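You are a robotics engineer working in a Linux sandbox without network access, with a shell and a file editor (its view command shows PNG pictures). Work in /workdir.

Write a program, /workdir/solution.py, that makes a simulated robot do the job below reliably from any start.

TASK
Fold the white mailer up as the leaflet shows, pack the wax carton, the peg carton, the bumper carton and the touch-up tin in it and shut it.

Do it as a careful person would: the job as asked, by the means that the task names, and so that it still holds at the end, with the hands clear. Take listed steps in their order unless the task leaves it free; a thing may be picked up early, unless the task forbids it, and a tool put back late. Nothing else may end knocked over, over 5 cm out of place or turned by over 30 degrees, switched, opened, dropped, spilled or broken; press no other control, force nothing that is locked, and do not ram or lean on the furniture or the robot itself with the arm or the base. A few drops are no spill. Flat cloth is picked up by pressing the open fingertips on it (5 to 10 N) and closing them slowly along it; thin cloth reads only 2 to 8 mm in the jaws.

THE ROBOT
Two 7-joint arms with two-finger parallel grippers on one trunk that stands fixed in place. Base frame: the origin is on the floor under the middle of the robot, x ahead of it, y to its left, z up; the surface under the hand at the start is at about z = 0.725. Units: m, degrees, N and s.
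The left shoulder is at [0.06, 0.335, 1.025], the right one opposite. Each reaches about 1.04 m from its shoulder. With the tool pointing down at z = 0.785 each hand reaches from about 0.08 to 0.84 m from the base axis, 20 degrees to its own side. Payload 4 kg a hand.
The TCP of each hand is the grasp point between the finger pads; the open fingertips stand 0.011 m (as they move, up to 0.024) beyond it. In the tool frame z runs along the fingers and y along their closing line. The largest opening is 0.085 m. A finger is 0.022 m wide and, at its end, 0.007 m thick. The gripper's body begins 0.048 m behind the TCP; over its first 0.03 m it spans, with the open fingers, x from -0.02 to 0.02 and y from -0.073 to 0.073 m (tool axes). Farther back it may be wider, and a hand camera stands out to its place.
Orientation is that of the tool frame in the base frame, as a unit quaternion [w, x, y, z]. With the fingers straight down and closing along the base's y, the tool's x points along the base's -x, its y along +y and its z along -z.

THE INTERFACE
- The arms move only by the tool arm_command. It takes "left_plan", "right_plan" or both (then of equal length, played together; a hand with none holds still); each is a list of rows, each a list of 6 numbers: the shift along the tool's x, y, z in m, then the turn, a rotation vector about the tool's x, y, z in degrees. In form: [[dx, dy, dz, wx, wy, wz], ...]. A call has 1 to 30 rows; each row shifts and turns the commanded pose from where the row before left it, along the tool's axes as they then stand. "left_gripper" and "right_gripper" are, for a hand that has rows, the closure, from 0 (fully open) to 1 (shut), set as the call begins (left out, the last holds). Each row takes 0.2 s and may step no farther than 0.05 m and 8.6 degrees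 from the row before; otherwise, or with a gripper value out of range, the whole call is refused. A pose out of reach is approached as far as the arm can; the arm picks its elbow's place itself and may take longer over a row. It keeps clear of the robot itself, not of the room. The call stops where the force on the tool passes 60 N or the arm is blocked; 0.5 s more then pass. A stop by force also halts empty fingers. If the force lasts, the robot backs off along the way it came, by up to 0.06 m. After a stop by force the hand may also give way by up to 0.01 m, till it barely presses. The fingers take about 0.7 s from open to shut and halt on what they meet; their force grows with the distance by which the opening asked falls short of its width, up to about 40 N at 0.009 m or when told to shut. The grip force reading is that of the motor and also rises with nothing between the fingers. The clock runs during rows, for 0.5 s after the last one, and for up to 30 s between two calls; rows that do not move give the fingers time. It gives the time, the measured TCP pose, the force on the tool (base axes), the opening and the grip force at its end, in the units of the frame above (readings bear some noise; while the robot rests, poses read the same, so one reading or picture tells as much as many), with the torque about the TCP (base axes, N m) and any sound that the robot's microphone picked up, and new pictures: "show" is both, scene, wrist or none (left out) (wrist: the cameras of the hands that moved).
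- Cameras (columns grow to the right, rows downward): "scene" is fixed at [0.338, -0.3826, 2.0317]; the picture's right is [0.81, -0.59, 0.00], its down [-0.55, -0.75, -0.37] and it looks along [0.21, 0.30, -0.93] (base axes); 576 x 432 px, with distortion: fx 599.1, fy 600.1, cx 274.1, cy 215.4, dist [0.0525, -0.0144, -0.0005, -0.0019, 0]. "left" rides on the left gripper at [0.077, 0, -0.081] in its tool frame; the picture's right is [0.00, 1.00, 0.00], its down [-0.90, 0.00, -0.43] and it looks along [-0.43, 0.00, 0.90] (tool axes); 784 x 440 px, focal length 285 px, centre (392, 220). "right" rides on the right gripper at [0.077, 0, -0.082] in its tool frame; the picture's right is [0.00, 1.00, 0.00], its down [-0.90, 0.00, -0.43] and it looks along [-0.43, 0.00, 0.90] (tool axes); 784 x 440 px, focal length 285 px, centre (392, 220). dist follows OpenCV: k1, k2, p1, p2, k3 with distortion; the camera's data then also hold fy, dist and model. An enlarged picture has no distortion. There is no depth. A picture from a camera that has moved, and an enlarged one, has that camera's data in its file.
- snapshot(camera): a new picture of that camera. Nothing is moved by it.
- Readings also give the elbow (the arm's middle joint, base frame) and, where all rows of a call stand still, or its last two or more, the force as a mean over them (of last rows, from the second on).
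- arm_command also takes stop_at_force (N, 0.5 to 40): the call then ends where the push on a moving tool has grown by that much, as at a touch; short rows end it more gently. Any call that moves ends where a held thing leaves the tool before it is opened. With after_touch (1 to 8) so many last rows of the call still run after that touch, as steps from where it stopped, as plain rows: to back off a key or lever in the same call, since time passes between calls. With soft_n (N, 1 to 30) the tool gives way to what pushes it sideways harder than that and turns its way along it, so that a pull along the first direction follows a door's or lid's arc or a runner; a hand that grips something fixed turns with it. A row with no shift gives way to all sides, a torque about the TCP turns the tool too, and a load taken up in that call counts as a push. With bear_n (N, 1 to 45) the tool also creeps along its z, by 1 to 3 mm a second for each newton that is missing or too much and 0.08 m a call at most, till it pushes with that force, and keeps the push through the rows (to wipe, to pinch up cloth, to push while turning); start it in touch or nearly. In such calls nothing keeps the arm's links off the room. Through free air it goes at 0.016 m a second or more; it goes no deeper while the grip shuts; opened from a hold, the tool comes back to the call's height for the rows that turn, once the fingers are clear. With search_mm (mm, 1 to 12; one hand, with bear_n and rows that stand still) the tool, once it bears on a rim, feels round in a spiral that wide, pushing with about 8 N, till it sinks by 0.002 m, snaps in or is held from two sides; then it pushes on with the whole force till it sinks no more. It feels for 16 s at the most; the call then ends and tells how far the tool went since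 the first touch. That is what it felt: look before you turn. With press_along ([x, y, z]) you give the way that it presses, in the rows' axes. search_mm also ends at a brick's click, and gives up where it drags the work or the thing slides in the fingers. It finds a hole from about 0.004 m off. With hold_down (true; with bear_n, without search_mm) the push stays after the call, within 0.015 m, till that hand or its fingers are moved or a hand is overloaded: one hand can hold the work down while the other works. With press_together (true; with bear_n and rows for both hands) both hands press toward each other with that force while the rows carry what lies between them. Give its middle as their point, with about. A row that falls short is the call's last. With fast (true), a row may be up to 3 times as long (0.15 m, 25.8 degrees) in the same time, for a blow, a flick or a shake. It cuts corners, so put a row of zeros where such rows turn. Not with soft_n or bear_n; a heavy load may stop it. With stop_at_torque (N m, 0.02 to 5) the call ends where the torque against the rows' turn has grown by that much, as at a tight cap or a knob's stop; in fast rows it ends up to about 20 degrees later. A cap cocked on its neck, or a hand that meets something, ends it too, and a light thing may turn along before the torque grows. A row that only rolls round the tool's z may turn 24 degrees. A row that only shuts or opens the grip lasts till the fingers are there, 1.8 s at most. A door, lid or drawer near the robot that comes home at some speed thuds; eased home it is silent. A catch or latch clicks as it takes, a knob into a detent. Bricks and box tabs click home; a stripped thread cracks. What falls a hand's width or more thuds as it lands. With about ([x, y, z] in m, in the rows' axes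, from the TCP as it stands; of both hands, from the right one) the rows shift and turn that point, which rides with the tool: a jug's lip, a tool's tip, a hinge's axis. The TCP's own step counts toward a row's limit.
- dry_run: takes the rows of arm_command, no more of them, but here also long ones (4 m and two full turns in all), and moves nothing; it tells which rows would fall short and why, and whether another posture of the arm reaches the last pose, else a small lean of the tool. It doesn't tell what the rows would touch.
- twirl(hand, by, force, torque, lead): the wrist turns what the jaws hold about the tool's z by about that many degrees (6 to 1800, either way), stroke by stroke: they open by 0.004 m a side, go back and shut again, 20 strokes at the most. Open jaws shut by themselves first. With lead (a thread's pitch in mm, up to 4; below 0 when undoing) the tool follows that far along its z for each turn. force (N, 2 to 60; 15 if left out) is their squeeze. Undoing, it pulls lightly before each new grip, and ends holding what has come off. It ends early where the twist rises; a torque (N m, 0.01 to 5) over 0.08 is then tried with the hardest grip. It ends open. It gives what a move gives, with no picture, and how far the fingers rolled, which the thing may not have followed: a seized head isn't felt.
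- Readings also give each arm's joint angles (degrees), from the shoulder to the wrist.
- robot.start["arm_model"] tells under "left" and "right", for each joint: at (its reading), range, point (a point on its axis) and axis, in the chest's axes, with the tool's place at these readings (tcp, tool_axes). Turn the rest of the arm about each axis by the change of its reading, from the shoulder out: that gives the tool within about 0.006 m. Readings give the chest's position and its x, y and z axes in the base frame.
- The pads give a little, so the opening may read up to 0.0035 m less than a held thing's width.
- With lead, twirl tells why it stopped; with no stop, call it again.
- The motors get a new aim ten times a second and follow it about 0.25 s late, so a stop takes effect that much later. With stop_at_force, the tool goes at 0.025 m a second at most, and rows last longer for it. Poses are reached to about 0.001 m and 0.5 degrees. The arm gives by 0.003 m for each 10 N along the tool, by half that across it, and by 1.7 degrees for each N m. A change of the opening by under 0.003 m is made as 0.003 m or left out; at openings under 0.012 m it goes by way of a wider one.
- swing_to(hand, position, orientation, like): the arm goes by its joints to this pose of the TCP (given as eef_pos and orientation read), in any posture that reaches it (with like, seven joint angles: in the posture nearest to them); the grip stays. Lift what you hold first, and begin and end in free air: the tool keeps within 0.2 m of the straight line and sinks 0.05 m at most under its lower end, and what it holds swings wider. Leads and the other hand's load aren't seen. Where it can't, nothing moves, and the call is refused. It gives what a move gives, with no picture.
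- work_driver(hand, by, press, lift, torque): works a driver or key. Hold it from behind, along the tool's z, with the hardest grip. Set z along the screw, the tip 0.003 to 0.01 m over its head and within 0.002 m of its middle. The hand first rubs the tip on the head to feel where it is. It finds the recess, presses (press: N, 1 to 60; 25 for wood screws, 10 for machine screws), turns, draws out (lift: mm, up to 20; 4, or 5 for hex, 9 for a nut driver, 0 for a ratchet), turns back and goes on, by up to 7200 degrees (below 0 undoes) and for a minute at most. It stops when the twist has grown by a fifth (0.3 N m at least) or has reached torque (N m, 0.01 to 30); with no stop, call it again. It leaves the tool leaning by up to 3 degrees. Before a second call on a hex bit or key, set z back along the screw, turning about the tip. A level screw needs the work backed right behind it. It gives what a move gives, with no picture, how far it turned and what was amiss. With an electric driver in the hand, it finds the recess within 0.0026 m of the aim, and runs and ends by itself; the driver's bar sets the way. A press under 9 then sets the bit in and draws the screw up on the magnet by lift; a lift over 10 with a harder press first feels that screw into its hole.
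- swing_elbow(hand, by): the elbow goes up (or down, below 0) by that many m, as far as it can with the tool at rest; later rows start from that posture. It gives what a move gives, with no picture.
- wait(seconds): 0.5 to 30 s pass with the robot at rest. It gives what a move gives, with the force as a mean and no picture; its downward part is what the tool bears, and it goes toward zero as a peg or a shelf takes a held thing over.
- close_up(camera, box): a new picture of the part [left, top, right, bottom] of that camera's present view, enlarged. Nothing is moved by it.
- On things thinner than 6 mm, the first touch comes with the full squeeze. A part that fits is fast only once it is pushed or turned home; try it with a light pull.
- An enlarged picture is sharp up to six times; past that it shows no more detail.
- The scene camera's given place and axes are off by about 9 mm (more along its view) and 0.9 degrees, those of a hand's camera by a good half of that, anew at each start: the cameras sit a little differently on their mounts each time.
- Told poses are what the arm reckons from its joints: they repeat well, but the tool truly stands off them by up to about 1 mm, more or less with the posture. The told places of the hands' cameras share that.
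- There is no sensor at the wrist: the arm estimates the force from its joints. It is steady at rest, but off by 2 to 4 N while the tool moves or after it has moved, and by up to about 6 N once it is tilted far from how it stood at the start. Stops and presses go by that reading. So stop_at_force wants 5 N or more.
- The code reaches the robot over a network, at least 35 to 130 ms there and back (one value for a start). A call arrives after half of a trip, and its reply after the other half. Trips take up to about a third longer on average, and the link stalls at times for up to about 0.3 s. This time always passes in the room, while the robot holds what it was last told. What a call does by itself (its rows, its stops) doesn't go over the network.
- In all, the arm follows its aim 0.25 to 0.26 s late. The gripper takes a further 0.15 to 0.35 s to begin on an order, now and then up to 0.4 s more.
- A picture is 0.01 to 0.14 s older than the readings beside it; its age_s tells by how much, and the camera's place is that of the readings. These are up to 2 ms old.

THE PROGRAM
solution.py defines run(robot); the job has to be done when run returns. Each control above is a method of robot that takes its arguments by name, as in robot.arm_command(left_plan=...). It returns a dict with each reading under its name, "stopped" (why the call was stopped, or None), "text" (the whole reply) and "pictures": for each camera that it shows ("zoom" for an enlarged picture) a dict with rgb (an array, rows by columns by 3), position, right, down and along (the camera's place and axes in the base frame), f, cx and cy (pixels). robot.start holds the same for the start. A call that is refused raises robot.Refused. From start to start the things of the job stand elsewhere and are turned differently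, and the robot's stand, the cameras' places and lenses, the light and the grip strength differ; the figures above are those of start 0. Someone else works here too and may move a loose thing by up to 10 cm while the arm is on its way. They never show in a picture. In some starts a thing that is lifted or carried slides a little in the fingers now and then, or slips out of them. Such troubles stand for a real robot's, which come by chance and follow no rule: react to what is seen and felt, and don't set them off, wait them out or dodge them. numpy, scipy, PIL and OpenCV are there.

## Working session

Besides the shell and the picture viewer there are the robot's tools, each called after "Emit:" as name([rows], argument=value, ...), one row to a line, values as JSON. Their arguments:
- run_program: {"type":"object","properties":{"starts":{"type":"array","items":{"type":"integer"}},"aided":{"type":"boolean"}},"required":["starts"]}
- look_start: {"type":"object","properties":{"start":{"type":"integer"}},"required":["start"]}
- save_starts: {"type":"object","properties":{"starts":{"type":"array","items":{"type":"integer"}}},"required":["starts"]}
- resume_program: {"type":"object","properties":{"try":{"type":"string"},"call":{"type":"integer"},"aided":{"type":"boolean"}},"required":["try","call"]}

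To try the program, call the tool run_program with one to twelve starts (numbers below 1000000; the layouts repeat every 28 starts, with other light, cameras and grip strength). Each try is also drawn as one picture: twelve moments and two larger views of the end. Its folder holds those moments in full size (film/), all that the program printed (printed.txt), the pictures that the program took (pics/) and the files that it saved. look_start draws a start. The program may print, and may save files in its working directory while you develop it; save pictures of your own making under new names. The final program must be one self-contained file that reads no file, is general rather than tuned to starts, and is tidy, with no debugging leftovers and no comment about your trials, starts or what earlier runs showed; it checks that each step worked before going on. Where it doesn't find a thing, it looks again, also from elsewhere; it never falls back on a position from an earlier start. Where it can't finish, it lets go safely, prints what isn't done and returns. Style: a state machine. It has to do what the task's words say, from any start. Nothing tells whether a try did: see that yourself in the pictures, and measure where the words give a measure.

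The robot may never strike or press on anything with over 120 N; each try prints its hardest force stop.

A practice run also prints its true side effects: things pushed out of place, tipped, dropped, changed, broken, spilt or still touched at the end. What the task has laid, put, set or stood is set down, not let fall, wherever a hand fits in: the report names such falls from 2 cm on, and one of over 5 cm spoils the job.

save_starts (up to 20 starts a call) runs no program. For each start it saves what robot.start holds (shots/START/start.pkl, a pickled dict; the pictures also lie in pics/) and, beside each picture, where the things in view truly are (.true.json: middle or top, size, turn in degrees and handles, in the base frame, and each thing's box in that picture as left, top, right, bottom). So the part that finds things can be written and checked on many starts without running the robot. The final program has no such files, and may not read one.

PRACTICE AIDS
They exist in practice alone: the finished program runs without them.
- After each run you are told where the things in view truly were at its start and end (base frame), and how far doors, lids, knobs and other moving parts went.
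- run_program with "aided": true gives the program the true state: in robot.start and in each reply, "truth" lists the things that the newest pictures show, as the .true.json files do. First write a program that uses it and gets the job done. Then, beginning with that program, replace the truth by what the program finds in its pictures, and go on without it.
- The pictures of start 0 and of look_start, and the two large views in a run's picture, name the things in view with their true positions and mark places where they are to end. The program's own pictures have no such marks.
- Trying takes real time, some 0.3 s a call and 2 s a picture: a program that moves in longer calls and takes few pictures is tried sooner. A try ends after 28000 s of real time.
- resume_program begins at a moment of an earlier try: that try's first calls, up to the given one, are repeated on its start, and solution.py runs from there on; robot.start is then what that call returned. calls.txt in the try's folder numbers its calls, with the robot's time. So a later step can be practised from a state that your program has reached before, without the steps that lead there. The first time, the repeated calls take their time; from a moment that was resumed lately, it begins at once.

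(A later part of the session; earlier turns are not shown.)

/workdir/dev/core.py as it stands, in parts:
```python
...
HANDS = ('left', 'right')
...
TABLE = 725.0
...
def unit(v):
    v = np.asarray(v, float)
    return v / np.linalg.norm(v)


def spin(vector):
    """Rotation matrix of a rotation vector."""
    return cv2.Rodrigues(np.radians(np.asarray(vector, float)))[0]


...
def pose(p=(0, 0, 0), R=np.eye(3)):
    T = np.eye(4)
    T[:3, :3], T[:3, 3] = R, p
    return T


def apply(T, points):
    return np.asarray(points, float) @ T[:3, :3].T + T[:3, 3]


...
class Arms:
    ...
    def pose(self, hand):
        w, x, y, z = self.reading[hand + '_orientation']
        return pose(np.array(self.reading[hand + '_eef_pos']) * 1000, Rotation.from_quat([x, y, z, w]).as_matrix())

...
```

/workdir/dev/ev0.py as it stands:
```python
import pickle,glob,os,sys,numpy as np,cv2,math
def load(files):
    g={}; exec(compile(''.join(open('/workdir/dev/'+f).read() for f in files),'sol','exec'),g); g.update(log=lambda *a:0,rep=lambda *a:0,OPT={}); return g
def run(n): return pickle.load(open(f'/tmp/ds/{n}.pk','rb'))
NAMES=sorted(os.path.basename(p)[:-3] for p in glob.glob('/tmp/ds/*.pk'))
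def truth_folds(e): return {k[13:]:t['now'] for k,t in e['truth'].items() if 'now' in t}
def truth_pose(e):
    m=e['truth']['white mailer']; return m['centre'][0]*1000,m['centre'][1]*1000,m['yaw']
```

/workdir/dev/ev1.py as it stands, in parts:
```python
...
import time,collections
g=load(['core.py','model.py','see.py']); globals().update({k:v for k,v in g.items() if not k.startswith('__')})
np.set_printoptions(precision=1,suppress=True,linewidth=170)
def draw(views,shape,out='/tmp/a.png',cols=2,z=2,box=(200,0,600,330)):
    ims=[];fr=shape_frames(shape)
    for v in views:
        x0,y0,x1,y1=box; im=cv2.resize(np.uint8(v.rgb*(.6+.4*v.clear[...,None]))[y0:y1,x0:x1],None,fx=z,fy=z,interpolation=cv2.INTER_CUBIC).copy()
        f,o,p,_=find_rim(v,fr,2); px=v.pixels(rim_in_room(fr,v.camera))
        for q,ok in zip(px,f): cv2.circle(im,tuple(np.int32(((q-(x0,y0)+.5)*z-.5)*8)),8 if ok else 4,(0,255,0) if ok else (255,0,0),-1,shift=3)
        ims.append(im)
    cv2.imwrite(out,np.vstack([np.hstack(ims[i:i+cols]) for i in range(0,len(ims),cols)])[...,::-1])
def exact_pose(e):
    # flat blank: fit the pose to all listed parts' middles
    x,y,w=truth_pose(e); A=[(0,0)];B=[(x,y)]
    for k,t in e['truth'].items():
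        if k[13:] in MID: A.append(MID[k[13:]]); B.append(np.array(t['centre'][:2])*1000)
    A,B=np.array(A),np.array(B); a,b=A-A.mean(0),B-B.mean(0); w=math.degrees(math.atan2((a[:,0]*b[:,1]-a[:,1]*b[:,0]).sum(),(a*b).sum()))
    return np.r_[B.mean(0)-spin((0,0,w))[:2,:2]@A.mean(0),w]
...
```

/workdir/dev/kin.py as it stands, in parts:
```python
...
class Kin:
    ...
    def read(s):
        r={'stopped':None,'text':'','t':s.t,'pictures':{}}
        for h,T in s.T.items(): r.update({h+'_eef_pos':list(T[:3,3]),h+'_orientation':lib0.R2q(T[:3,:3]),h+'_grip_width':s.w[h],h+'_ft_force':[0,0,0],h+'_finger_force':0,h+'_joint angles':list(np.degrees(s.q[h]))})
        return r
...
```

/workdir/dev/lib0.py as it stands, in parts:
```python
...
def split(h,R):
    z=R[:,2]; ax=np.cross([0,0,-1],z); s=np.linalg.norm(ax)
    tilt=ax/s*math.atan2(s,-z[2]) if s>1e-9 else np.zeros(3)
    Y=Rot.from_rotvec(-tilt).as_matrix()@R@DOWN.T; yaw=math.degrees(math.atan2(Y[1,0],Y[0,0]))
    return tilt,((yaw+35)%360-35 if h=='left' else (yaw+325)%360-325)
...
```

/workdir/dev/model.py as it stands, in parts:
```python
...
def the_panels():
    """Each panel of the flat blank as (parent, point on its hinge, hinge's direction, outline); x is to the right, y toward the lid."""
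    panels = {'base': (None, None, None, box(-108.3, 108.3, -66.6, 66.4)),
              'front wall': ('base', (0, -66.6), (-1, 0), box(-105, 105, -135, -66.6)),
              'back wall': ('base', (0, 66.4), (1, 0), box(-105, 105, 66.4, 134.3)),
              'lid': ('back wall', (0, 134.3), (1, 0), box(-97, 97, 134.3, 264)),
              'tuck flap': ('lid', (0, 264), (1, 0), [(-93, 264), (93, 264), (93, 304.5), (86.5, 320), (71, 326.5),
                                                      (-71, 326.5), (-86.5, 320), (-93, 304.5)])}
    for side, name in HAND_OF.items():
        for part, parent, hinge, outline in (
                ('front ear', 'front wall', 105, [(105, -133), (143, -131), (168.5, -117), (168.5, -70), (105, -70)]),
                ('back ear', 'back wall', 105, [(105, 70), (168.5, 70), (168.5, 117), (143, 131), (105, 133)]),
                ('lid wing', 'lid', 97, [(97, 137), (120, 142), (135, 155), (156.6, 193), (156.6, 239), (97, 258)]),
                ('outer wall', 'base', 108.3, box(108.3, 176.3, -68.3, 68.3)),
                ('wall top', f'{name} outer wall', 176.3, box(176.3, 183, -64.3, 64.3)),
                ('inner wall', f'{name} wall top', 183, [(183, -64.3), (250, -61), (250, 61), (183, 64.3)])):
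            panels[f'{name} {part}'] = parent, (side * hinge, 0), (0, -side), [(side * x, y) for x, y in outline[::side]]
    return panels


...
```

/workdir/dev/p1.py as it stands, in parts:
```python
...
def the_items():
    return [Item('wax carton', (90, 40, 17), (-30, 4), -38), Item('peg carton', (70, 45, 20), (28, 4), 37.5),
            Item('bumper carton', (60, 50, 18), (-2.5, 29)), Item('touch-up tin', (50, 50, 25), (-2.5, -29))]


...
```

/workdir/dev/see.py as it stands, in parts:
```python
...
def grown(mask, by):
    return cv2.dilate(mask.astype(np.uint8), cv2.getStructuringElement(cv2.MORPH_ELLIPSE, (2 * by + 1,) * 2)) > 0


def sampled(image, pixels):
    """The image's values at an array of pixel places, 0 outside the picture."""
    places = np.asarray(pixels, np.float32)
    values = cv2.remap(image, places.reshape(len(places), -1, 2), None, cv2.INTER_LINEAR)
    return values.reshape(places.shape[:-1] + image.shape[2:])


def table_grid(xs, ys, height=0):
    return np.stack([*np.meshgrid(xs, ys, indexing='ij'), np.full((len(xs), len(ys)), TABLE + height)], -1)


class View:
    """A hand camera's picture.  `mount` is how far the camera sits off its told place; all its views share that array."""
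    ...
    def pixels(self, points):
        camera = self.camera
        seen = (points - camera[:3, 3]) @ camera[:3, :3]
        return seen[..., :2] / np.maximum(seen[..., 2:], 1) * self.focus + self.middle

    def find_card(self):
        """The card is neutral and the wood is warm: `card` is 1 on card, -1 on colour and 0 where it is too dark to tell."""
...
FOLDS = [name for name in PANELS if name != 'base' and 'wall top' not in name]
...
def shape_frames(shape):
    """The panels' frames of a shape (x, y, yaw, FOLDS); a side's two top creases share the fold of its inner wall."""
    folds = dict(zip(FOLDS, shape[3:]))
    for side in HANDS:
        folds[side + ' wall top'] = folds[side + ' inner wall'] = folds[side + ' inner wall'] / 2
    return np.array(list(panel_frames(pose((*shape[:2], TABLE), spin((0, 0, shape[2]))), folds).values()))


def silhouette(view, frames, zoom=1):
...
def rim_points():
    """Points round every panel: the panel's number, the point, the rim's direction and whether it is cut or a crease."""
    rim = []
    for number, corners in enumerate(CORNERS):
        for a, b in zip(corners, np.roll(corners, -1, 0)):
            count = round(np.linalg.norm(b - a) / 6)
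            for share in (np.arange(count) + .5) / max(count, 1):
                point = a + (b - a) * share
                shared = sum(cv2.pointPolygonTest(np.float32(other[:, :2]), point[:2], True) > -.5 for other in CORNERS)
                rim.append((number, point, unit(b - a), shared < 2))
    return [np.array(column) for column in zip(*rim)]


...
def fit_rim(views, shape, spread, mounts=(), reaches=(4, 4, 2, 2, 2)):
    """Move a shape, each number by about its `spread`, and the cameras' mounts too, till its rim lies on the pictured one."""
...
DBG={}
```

```bash
cd /workdir/dev; python3 - <<'E'
s=open('model.py').read()
s=s.replace("""[(-93, 264), (93, 264), (93, 304.5), (86.5, 320), (71, 326.5),
                                                      (-71, 326.5), (-86.5, 320), (-93, 304.5)])}""","""[(-93, 264), (93, 264), (93, 304.5), (90, 315.5), (82, 323.5), (71, 326.6),
                                                      (-71, 326.6), (-82, 323.5), (-90, 315.5), (-93, 304.5)])}""")
s=s.replace("[(105, -133), (143, -131), (168.5, -117), (168.5, -70), (105, -70)]","[(105, -133), (143, -130.3), (168, -116.5), (168, -70), (105, -70)]")
s=s.replace("[(105, 70), (168.5, 70), (168.5, 117), (143, 131), (105, 133)]","[(105, 70), (168, 70), (168, 116.5), (143, 130.3), (105, 133)]")
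s=s.replace("[(97, 137), (120, 142), (135, 155), (156.6, 193), (156.6, 239), (97, 258)]","[(97, 137), (112, 140), (127, 150.5), (142, 168.5), (156.6, 192), (156.6, 237.3), (97, 258.5)]")
s=s.replace("(250, -61), (250, 61)","(250, -61.4), (250, 61.4)")
open('model.py','w').write(s)
s=open('see.py').read()
s=s.replace("""                rim.append((number, point, unit(b - a), shared < 2))""","""                tab_or_notch = abs(point[0]) > 249 and 19 < abs(point[1]) < 50 or point[1] < -134 and abs(point[0]) < 14
                if not tab_or_notch:
                    rim.append((number, point, unit(b - a), shared < 2))""")
open('see.py','w').write(s)
E
cat > ev4.py <<'E'
from ev1 import *
for n in NAMES[1:]:
    E=run(n); mounts={h:np.zeros(6) for h in HANDS}
    pics=E[0]['pics']+E[1]['pics']
    V=[View(p,mounts[p['hand']]).find_card() for p in pics]
    T=exact_pose(E[0]); s=np.r_[T+(3,-3,1),np.zeros(14)]
    sp=np.r_[30,30,10,np.zeros(14)]
    s,q=fit_rim(V,s,sp,list(mounts.values()),(14,12,8,6,4,2,2,2))
    print(n,'both %.1f %.1f %.2f q%.2f rms%.2f'%(*(s[:3]-T),q,DBG['miss'].std()),end=' ')
    for i,h in enumerate(HANDS):
        s1,q=fit_rim(V[i::2],s,sp,[mounts[h]],(2,2,2)); print(h,'%.1f %.1f %.2f rms%.2f'%(*(s1[:3]-T),DBG['miss'].std()),end=' ')
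        print('[',end='')
        for v in V[i::2]:
            s2,q=fit_rim([v],s1,sp,(),(2,2)); print('%.1f'%np.linalg.norm(s2[:2]-s1[:2]),end=' ')
        print(']',end=' ')
    print()
E
python3 ev4.py
```

```text
041_start12 both -0.0 -0.2 -0.07 q0.94 rms0.25 left -0.1 -0.1 -0.08 rms0.24 [0.2 0.1 0.2 0.4 0.2 ] right -0.0 -0.3 -0.08 rms0.27 [0.1 0.3 0.1 0.2 0.1 ] 
041_start3 both -1.5 -0.3 -0.02 q0.96 rms0.35 left -1.1 0.2 -0.06 rms0.28 [0.5 0.2 0.5 0.6 0.1 ] right -1.9 -0.7 0.02 rms0.30 [0.1 0.2 0.2 0.6 0.1 ] 
041_start8 both -0.0 0.8 0.03 q0.94 rms0.28 left 0.2 1.0 -0.00 rms0.27 [0.2 0.1 0.2 0.2 0.3 ] right -0.2 0.6 0.05 rms0.23 [0.2 0.3 0.1 0.3 0.1 ] 
044_start31 both -1.4 2.1 -0.08 q0.96 rms0.37 left -1.3 2.6 -0.19 rms0.37 [0.5 0.7 0.7 0.3 ] right -1.6 1.7 0.07 rms0.31 [0.3 0.1 0.4 0.3 ] 
044_start40 both -0.2 0.5 -0.14 q0.94 rms0.30 left -0.5 0.1 -0.16 rms0.29 [0.3 0.3 0.3 0.6 ] right 0.0 0.8 -0.13 rms0.25 [0.0 0.1 0.0 0.1 ] 
044_start8 both 0.0 0.8 0.05 q0.94 rms0.28 left 0.3 0.8 -0.04 rms0.28 [0.4 0.3 0.3 0.2 0.1 ] right -0.2 0.8 0.13 rms0.22 [0.2 0.2 0.1 0.3 0.2 ] 
045_start31 both -1.7 2.0 0.01 q0.96 rms0.35 left -1.7 2.4 -0.26 rms0.30 [0.3 0.4 0.6 0.2 0.7 ] right -1.7 1.7 0.27 rms0.30 [0.4 0.2 0.5 0.4 0.1 ] 
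045_start33 both 1.3 0.8 -0.09 q0.91 rms0.38 left 1.9 0.8 -0.15 rms0.37 [0.2 0.5 0.5 0.4 0.1 ] right 0.9 0.7 -0.08 rms0.30 [0.2 0.1 0.2 0.3 0.2 ] 
045_start47 both 0.4 0.2 -0.14 q0.94 rms0.43 left 1.4 -0.3 -0.15 rms0.32 [0.3 0.2 0.5 0.6 0.5 ] right -0.3 0.3 -0.09 rms0.25 [0.1 0.0 0.1 0.1 0.2 ] 
047_start34 both -1.6 0.8 -0.10 q0.95 rms0.40 left -1.1 1.2 -0.23 rms0.32 [0.5 0.4 0.6 0.7 0.2 ] right -2.1 0.4 -0.06 rms0.36 [0.1 0.2 0.3 0.8 0.3 ] 
047_start36 both 0.6 0.7 -0.14 q0.92 rms0.34 left 0.8 0.1 -0.20 rms0.30 [0.3 0.4 0.4 0.7 0.3 ] right 0.4 1.1 -0.10 rms0.25 [0.2 0.2 0.1 0.4 0.1 ] 
047_start48 both -1.0 0.6 -0.09 q0.94 rms0.42 left -1.2 1.5 -0.25 rms0.28 [0.2 0.2 0.2 0.5 0.2 ] right -0.9 -0.5 0.05 rms0.31 [0.1 0.1 0.1 0.4 0.2 ] 
047_start55 both -0.2 -1.2 0.03 q0.90 rms0.45 left -0.1 -0.2 -0.09 rms0.29 [0.2 0.4 0.2 0.4 0.3 ] right -0.4 -2.4 0.13 rms0.30 [0.3 0.5 0.2 0.5 0.1 ] 
```

```bash
cd /workdir/dev; python3 - <<'E'
from ev0 import *
E=run('047_start34')
rows=[]
for i in (11,12,13,14,15,17,18):
    rows.append(np.hstack([p['rgb'][0:330,170:620] for p in E[i]['pics']]))
cv2.imwrite('/tmp/a.png',np.vstack(rows)[...,::-1])
rows=[]
for i in (19,20,21,33,35,36,37):
    rows.append(np.hstack([p['rgb'][0:330,170:620] for p in E[i]['pics']]))
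cv2.imwrite('/tmp/b.png',np.vstack(rows)[...,::-1])
E
```

```text
(no output)
```

View /tmp/a.png

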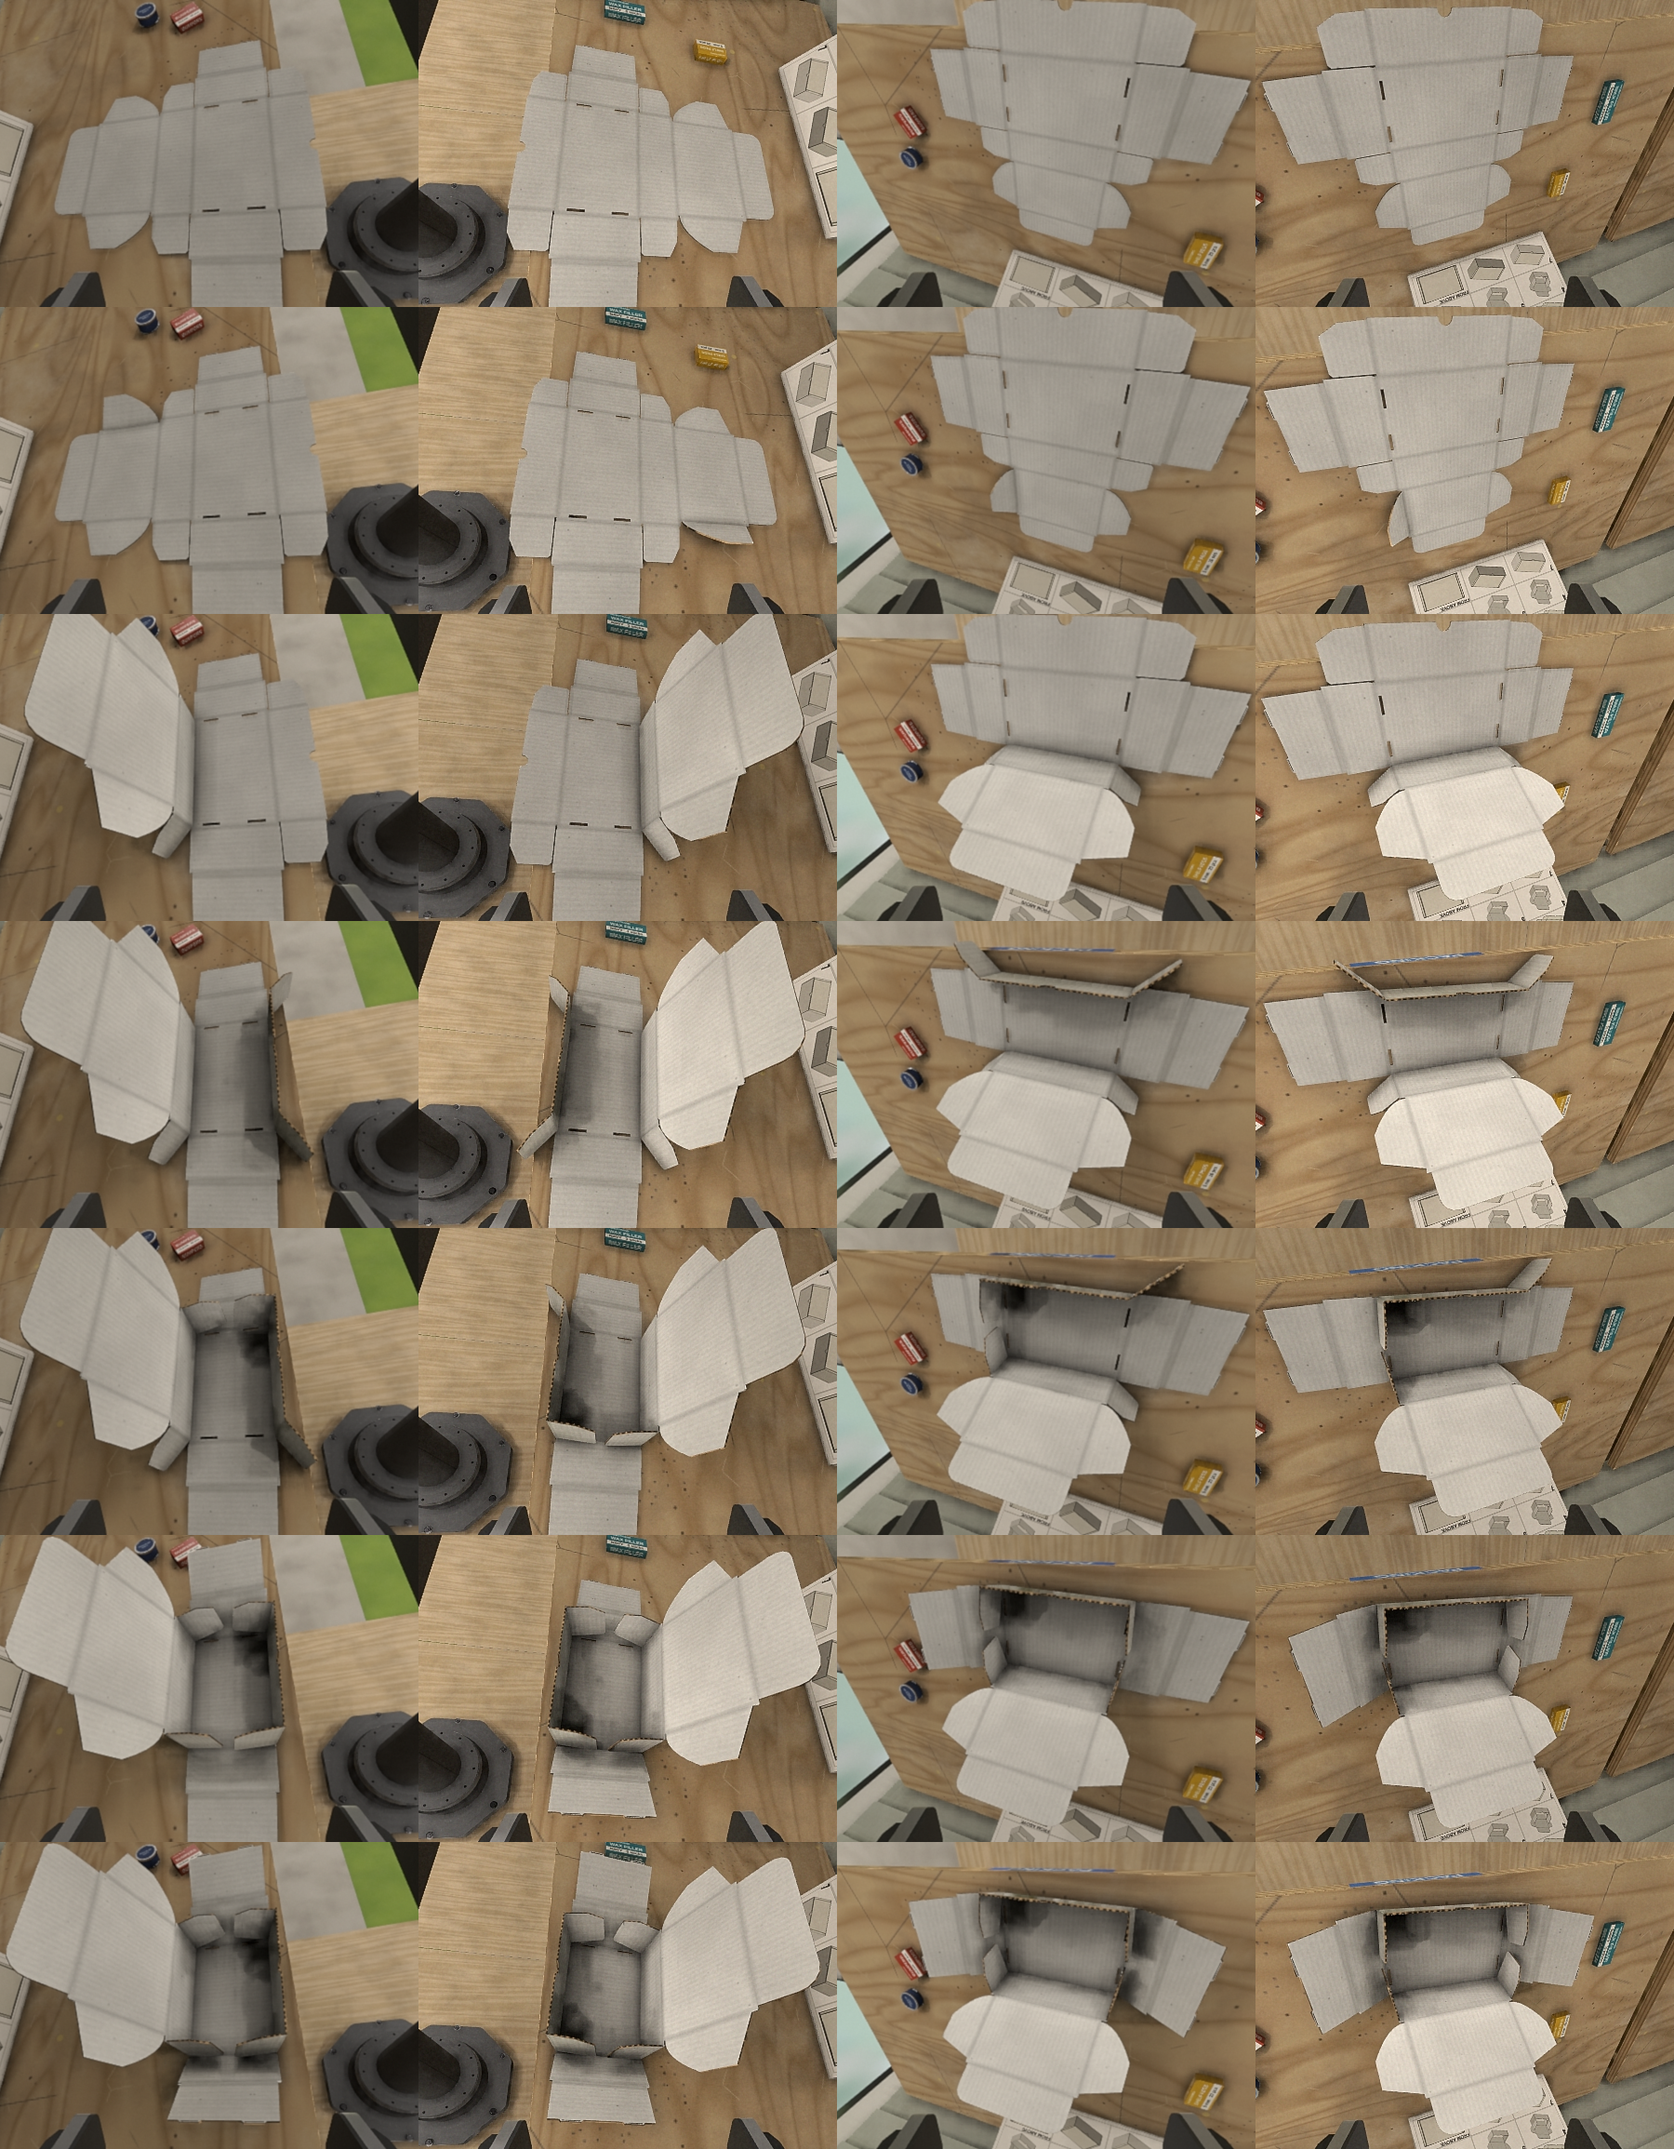

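View /tmp/b.png

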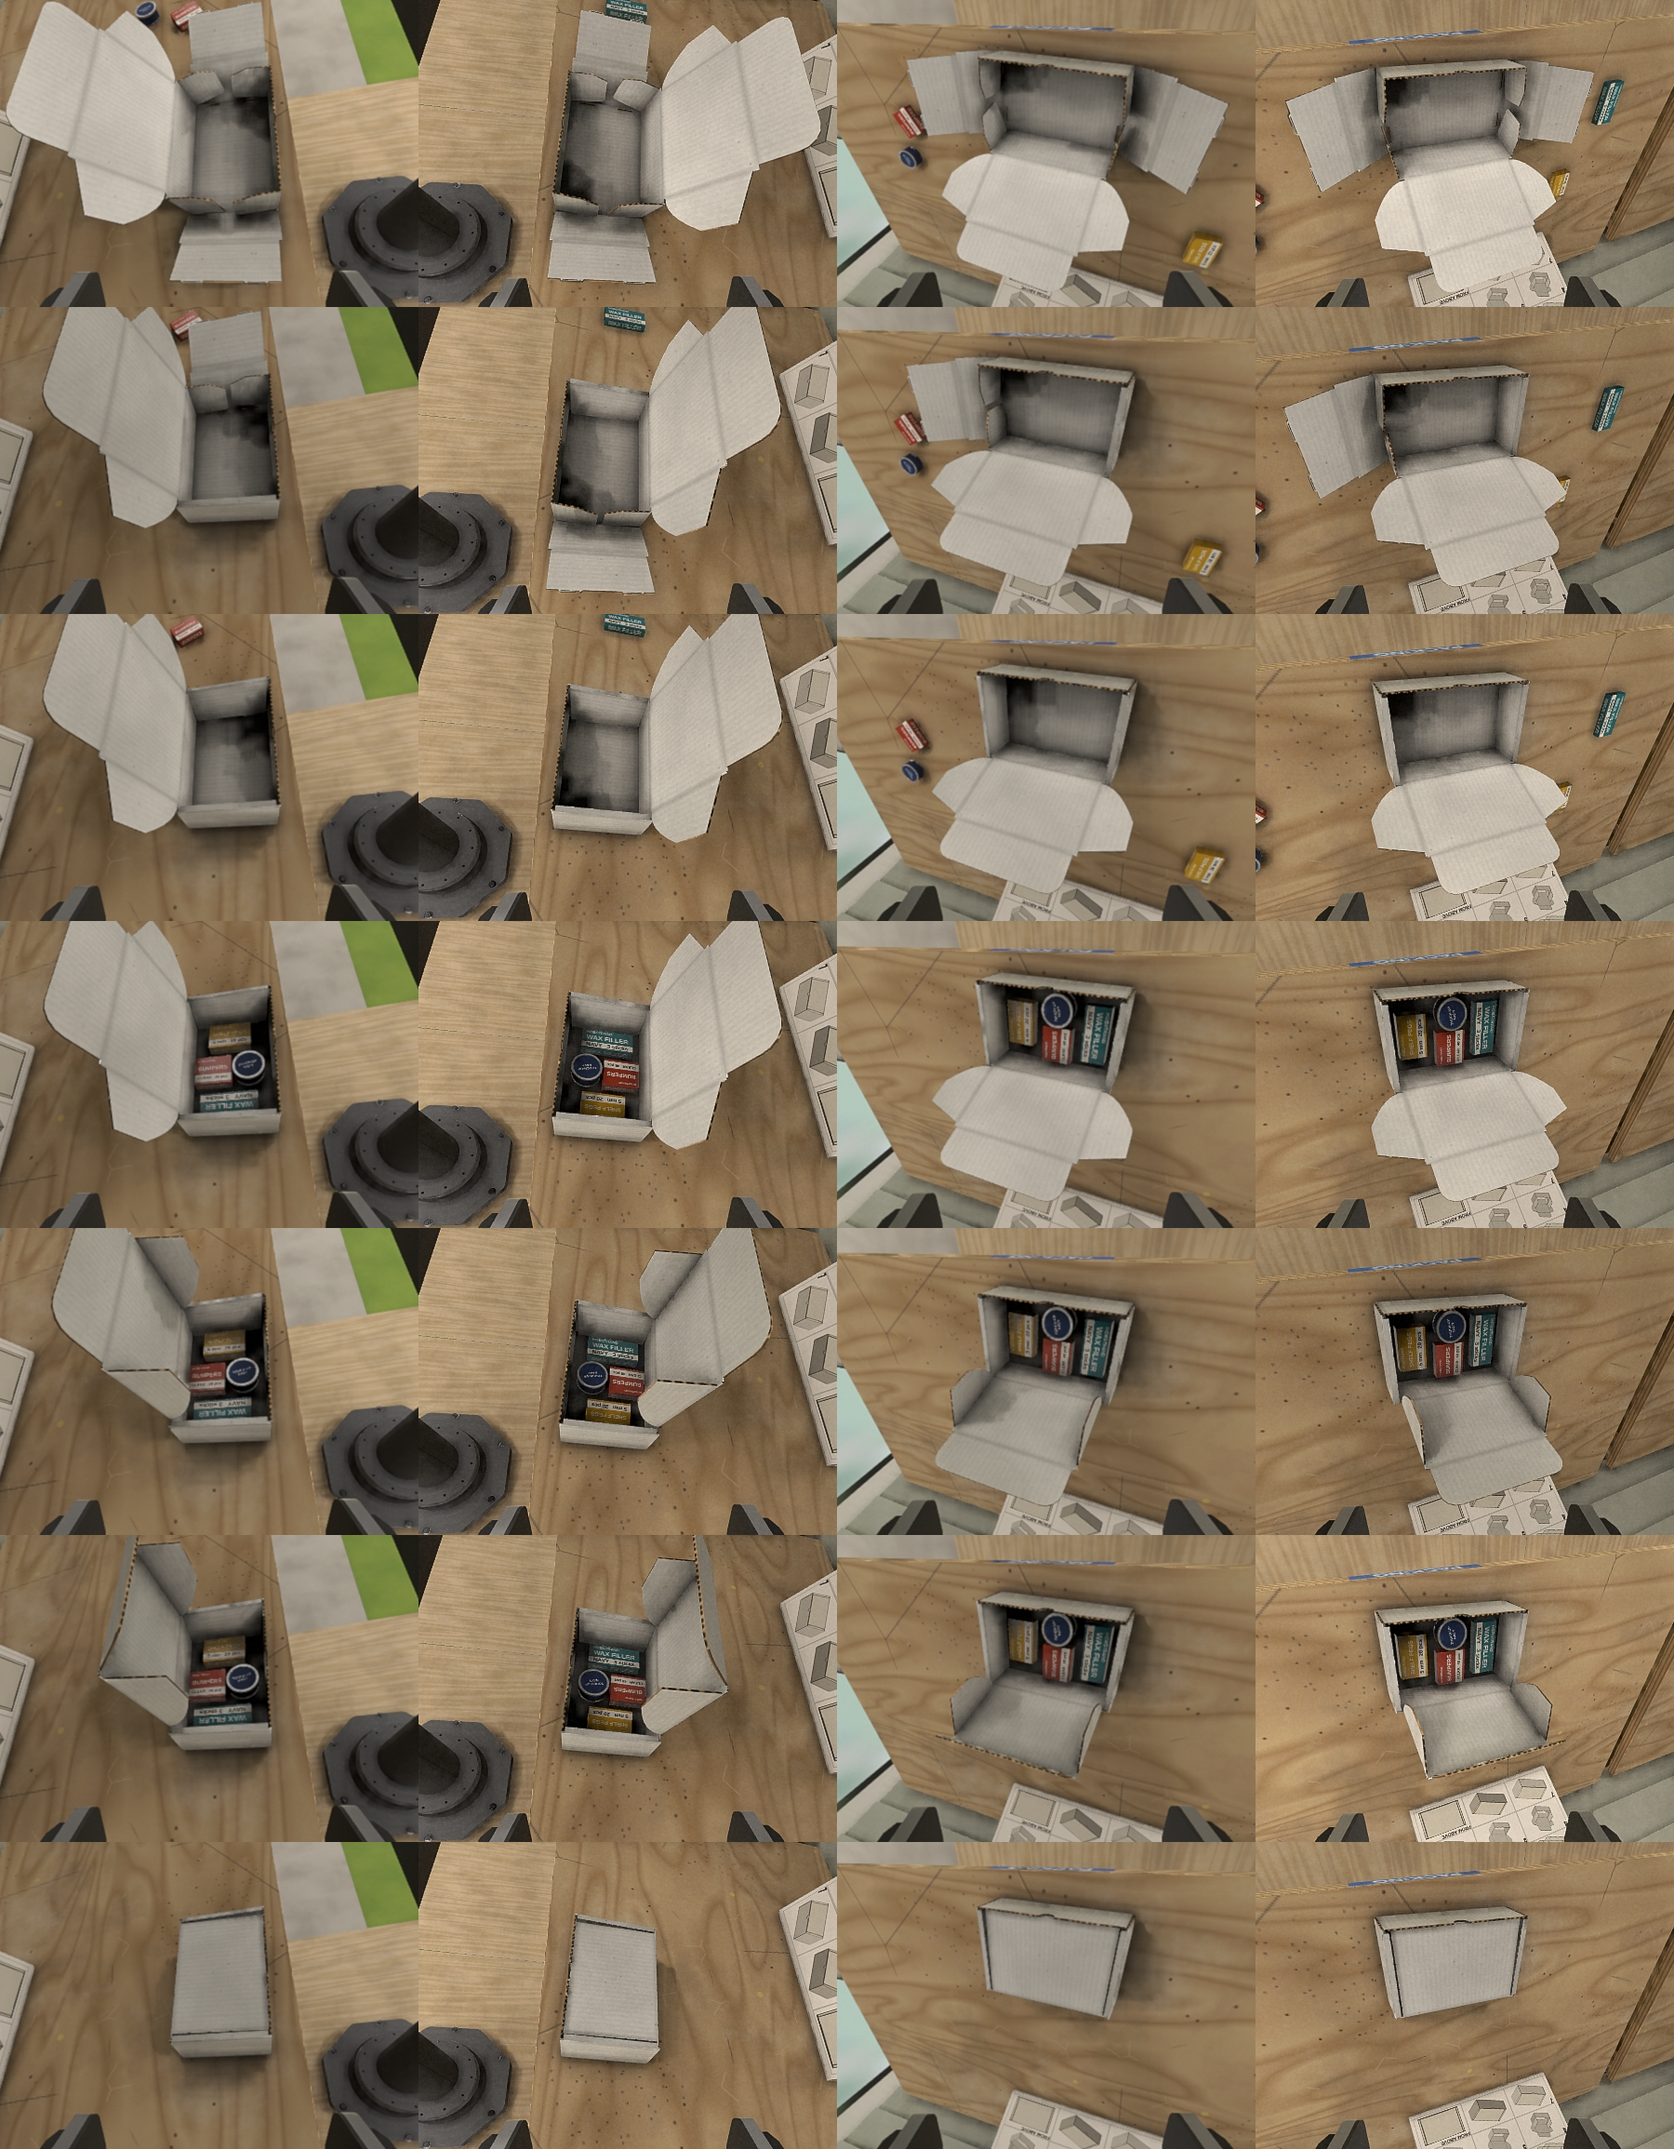

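```bash
cd /workdir/dev; python3 - <<'E'
s=open('see.py').read()
s=s.replace("DBG={}\n","")
s+='''

def cover(views, shape):
    """How much more card than other colour a shape's silhouettes cover, in pixels."""
    frames = shape_frames(shape)
    return sum(cv2.sumElems(cv2.multiply(view.card * view.clear, silhouette(view, frames), dtype=cv2.CV_32F))[0] for view in views)


def swing_panels(views, shape):
    """Try each crease through its whole range; one that the silhouettes do not show stays as it was expected."""
    for name in FOLDS:
        way = np.eye(len(shape))[3 + FOLDS.index(name)]
        ways = [way, way - np.eye(len(shape))[3 + FOLDS.index('lid')]] if name == 'back wall' else [way]
        low, high = (0, 185) if 'inner' in name else (0, 100) if 'wall' in name else (-60, 115)
        for way in ways:
            now = shape[3 + FOLDS.index(name)]
            turns = [turn for turn in range(-180, 181, 6) if low - 3 < now + turn < high or not turn]
            shape = shape + way * max(turns, key=lambda turn: cover(views, shape + way * turn) - 60 * bool(turn) - abs(turn))
    return shape


def fit_mailer(views, expected):
    shape = swing_panels(views, expected)
    spread = np.r_[20, 20, 6, np.full(len(FOLDS), 4.)]
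    return fit_rim(views, shape, spread, reaches=(8, 6, 4, 2, 2))
DBG={}
'''
open('see.py','w').write(s)
E
cat > ev5.py <<'E'
from ev1 import *
short=lambda n:''.join(w[0] for w in n.split()).upper()
def tshape(folds,T):
    f=dict(folds)
    for h in HANDS: f[h+' inner wall']=f.get(h+' inner wall',0)+f.get(h+' wall top',0)
    return np.r_[T,[f.get(k,0) for k in FOLDS]]
def calib(E):
    mounts={h:np.zeros(6) for h in HANDS}
    V=[View(p,mounts[p['hand']]).find_card() for p in E[0]['pics']+E[1]['pics']]
    T=exact_pose(E[0]); s=np.r_[T+(3,-3,1),np.zeros(14)]
    s,q=fit_rim(V,s,np.r_[30,30,10,np.zeros(14)],list(mounts.values()),(14,12,8,6,4,2,2,2))
    return mounts,s,s[:3]-T
def learn(V,s,clear):
    fr=shape_frames(s)
    for i,v in enumerate(V):
        clear[i]=np.where(grown(silhouette(v,fr),4),clear.get(i,1),~grown(v.card>-.3,1)).astype(np.float32)
if __name__=='__main__':
  rng=np.random.default_rng(0)
  for n in sys.argv[1:]:
    E=run(n); mounts,s,bias=calib(E); folds={}; clear={}; last=None; print(n)
    for i,e in enumerate(E):
        folds.update(truth_folds(e))
        if e['tag']!='look' or len(e['pics'])!=4: continue
        T=tshape(folds,np.array(truth_pose(e))+bias*(1,1,0))
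        V=[View(p,mounts[p['hand']]).find_card() for p in e['pics']]
        if last is None: learn(V,s,clear); last=T; continue
        for k,v in enumerate(V): v.clear=clear[k]
        ex=s.copy(); ch=abs(T-last)>12; ch[:3]=False; ex[ch]=T[ch]+rng.uniform(-6,6,ch.sum())
        if np.linalg.norm(T[:2]-last[:2])>8 or abs(T[2]-last[2])>3: ex[:3]=T[:3]+(3,-3,1)
        t0=time.time(); s,q=fit_mailer(V,ex); d=s-T
        print(i,'%.1f %.1f %.1f q%.2f'%(*d[:3],q),' '.join(f'{short(k)}={T[3+j]:.0f}{d[3+j]:+.0f}' for j,k in enumerate(FOLDS) if abs(d[3+j])>2.5),'%.1fs'%(time.time()-t0))
        learn(V,s,clear); last=T
        if os.environ.get('D')==str(i): draw(V,s,box=(170,0,620,330))
E
python3 ev5.py 047_start34 > /tmp/o1 & python3 ev5.py 047_start36 >/tmp/o2; wait; cat /tmp/o1 /tmp/o2
```

```text
047_start34
4 0.6 0.1 0.1 q0.95  4.3s
9 1.0 -0.2 0.3 q0.96  4.2s
10 0.8 -0.3 -0.4 q0.93  4.4s
11 -0.4 -0.2 0.0 q0.95  4.7s
12 -0.2 -0.1 0.1 q0.96  4.6s
13 -0.2 -0.5 0.4 q0.91  4.2s
14 -0.2 0.1 -0.2 q0.90  4.2s
15 -0.4 0.0 -0.2 q0.88 LIW=0-3 RFE=84+5 4.1s
16 -0.2 0.2 -0.2 q0.91 BW=82-7 TF=0+3 LFE=81-6 LIW=0-3 RFE=84+6 4.3s
17 -0.4 0.4 -0.2 q0.89 TF=0+3 LFE=81-5 LIW=0-3 RFE=84+6 4.4s
18 0.4 0.0 -0.1 q0.87 TF=0+3 LFE=81-5 LIW=3-5 RFE=84+6 4.5s
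19 -0.1 -0.3 0.2 q0.87 TF=0+3 LFE=83-7 LIW=3-4 RFE=84+6 4.5s
20 -0.1 0.8 0.2 q0.84 BW=75+16 LBE=90-6 LIW=179+4 RFE=84+6 RBE=87-4 4.5s
21 0.2 -0.1 0.1 q0.85 BW=75+16 LBE=90-6 LIW=179+4 RFE=90-5 RBE=90-6 4.5s
24 0.5 -0.3 -0.0 q0.84 LFE=90-7 LBE=90-6 LIW=179+4 RFE=90-5 RBE=90-5 4.5s
27 0.3 -0.2 0.1 q0.85 LFE=90-5 LBE=90-8 LIW=179+4 RFE=90-6 RBE=90-6 4.3s
30 0.5 -0.1 -0.0 q0.86 LFE=90-5 LBE=90-7 LIW=179+4 RFE=90-6 RBE=90-5 4.5s
33 0.4 -0.1 0.0 q0.83 LFE=90-5 LBE=90-6 LIW=179+4 RFE=90-6 RBE=90-5 4.5s
34 0.3 0.1 -0.0 q0.84 LFE=90-4 LBE=90-6 LIW=179+4 RFE=90-6 RBE=90-6 4.5s
35 -0.4 0.4 -0.5 q0.81 FW=88+4 LFE=90-5 LBE=90-8 LIW=179+4 RFE=90-5 RBE=90-6 RIW=179-3 4.7s
36 0.4 -0.6 -0.2 q0.83 L=-13+3 LFE=90-5 LBE=90-12 LIW=179+4 RFE=90-6 RBE=90-7 RIW=179-3 4.7s
37 -0.2 -0.8 0.0 q0.87 LFE=90-5 LBE=90-16 LIW=179+4 RFE=90-5 RBE=90-4 RIW=179-3 4.6s
047_start36
4 -0.3 0.5 -0.2 q0.97  4.6s
5 -0.8 0.3 -0.2 q0.96 LIW=0+5 4.3s
6 -0.8 0.0 0.3 q0.97 LIW=0+3 4.4s
7 -0.5 0.1 0.1 q0.96 LIW=0+4 4.6s
8 0.1 0.1 -0.6 q0.97 LIW=0+5 4.7s
9 -0.4 0.1 0.2 q0.97  4.4s
10 -0.0 0.4 -0.6 q0.97  4.6s
11 0.3 0.8 0.2 q0.96  4.5s
12 -0.3 0.2 -0.5 q0.94  4.3s
13 -0.2 -0.1 -0.5 q0.91 RFE=80+5 4.3s
14 -0.5 0.1 -0.5 q0.91 BW=82-11 LFE=84-6 RFE=80+5 4.5s
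15 -0.8 0.6 -0.4 q0.90 LFE=84-5 RFE=80+5 4.4s
16 -0.4 0.2 -0.3 q0.88 LFE=84-5 LOW=-1+42 LIW=3-3 RFE=80+5 4.2s
17 -0.6 -0.1 -0.2 q0.87 LFE=84-5 RFE=80+5 4.1s
18 -0.6 0.1 -0.3 q0.93 LFE=84-5 RFE=82+4 4.3s
19 -0.7 0.2 0.2 q0.91 BW=72+19 LFE=90-14 LBE=90-5 LIW=179+4 RFE=82+4 RBE=87-6 4.3s
20 -0.4 0.2 -0.1 q0.89 BW=72+19 LFE=90-5 LBE=90-5 LIW=179+4 RFE=90-4 RBE=90-4 4.4s
23 -0.3 0.3 -0.3 q0.91 LFE=90-8 LBE=90-5 LIW=179+4 RFE=90-4 RBE=90-3 4.1s
26 -0.4 0.4 -0.2 q0.84 FW=89+7 LFE=90-5 LBE=90-4 LIW=179+4 RFE=90-3 RBE=90-3 4.0s
29 -0.5 0.4 -0.2 q0.85 FW=89+7 LFE=90-4 LBE=90-4 LIW=179+4 RFE=90-3 RBE=90-3 4.3s
32 -0.6 0.5 -0.2 q0.83 FW=89+7 LFE=90-4 LBE=90-5 LIW=179+4 RFE=90-3 RBE=90-4 4.4s
33 -0.8 0.8 -0.2 q0.89 FW=89+7 LFE=90-3 LBE=90-4 LIW=179+4 RBE=90-3 4.3s
34 -0.2 -0.2 -0.4 q0.89 FW=90+7 LFE=90-3 LBE=90-5 LIW=179+4 RFE=90-3 RBE=90-4 4.1s
35 0.2 0.9 -0.6 q0.87 FW=90+7 LFE=90-5 LBE=90-17 LIW=179+4 RFE=90-3 RBE=90-4 4.2s
```

```bash
cd /workdir/dev; cat > ev6.py <<'E'
from ev5 import *
import matplotlib; matplotlib.use('Agg'); import matplotlib.pyplot as plt
ITEMS={'wax carton':(90,40,17),'peg carton':(70,45,20),'bumper carton':(60,50,18),'touch-up tin':(50,50,25)}
S=collections.defaultdict(list); crops=[]
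for n in NAMES[1:]:
    E=run(n); mounts,s,bias=calib(E); white={}
    for p in E[0]['pics'][:2]:
        v=View(p,mounts[p['hand']]); white[p['hand']]=np.median(v.rgb[silhouette(v,shape_frames(s))>0],0)
    print(n,*[(w/w[1]).round(2).tolist()+[int(w[1])] for w in white.values()])
    for e in E[:12]:
        for p in e['pics']:
            v=View(p,mounts[p['hand']]); c=v.rgb/white[p['hand']]; c=cv2.GaussianBlur(c,(0,0),.8); hsv=cv2.cvtColor(np.float32(c),cv2.COLOR_RGB2HSV)
            if p['view']=='survey':
                g=table_grid(range(450,860,12),range(-500,500,12)); g=g[np.abs(g[...,1])>380]
                S['wood'].append(sampled(hsv,v.pixels(g)))
            for k,sz in ITEMS.items():
                t=e['truth'].get(k)
                if not t or (e['tag'].startswith('find') and k not in e['tag']): continue
                F=pose((t['centre'][0]*1000+bias[0],t['centre'][1]*1000+bias[1],TABLE),spin((0,0,t['yaw'])))
                g=np.random.uniform(-1,1,(60,3))*(sz[0]*.4,sz[1]*.4,0)*(.7 if 'tin' in k else 1)+(0,0,sz[2])
                S[k].append(sampled(hsv,v.pixels(apply(F,g))))
                if e['tag'].startswith('find'): crops.append(p['rgb'][::2,::2])
fig,ax=plt.subplots(2,1,figsize=(14,10))
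for (k,v),c in zip(S.items(),('k','c','y','r','b')):
    v=np.vstack(v); v=v[v[:,2]>0]; v=v[np.random.permutation(len(v))[:5000]]; ax[0].scatter((v[:,0]+60)%360-60,v[:,1],s=1,c=c,label=k); ax[1].scatter((v[:,0]+60)%360-60,v[:,2],s=1,c=c)
ax[0].legend(); ax[0].grid(); ax[1].grid(); ax[0].set_xticks(range(-60,300,10)); plt.tight_layout(); plt.savefig('/tmp/a.png')
crops=crops[:16]; cv2.imwrite('/tmp/b.png',np.vstack([np.hstack(crops[i:i+4]) for i in range(0,16,4)])[...,::-1])
E
python3 ev6.py
```

```text
Traceback (most recent call last):
  File "/workdir/dev/ev6.py", line 2, in <module>
    import matplotlib; matplotlib.use('Agg'); import matplotlib.pyplot as plt
    ^^^^^^^^^^^^^^^^^
ModuleNotFoundError: No module named 'matplotlib'
```

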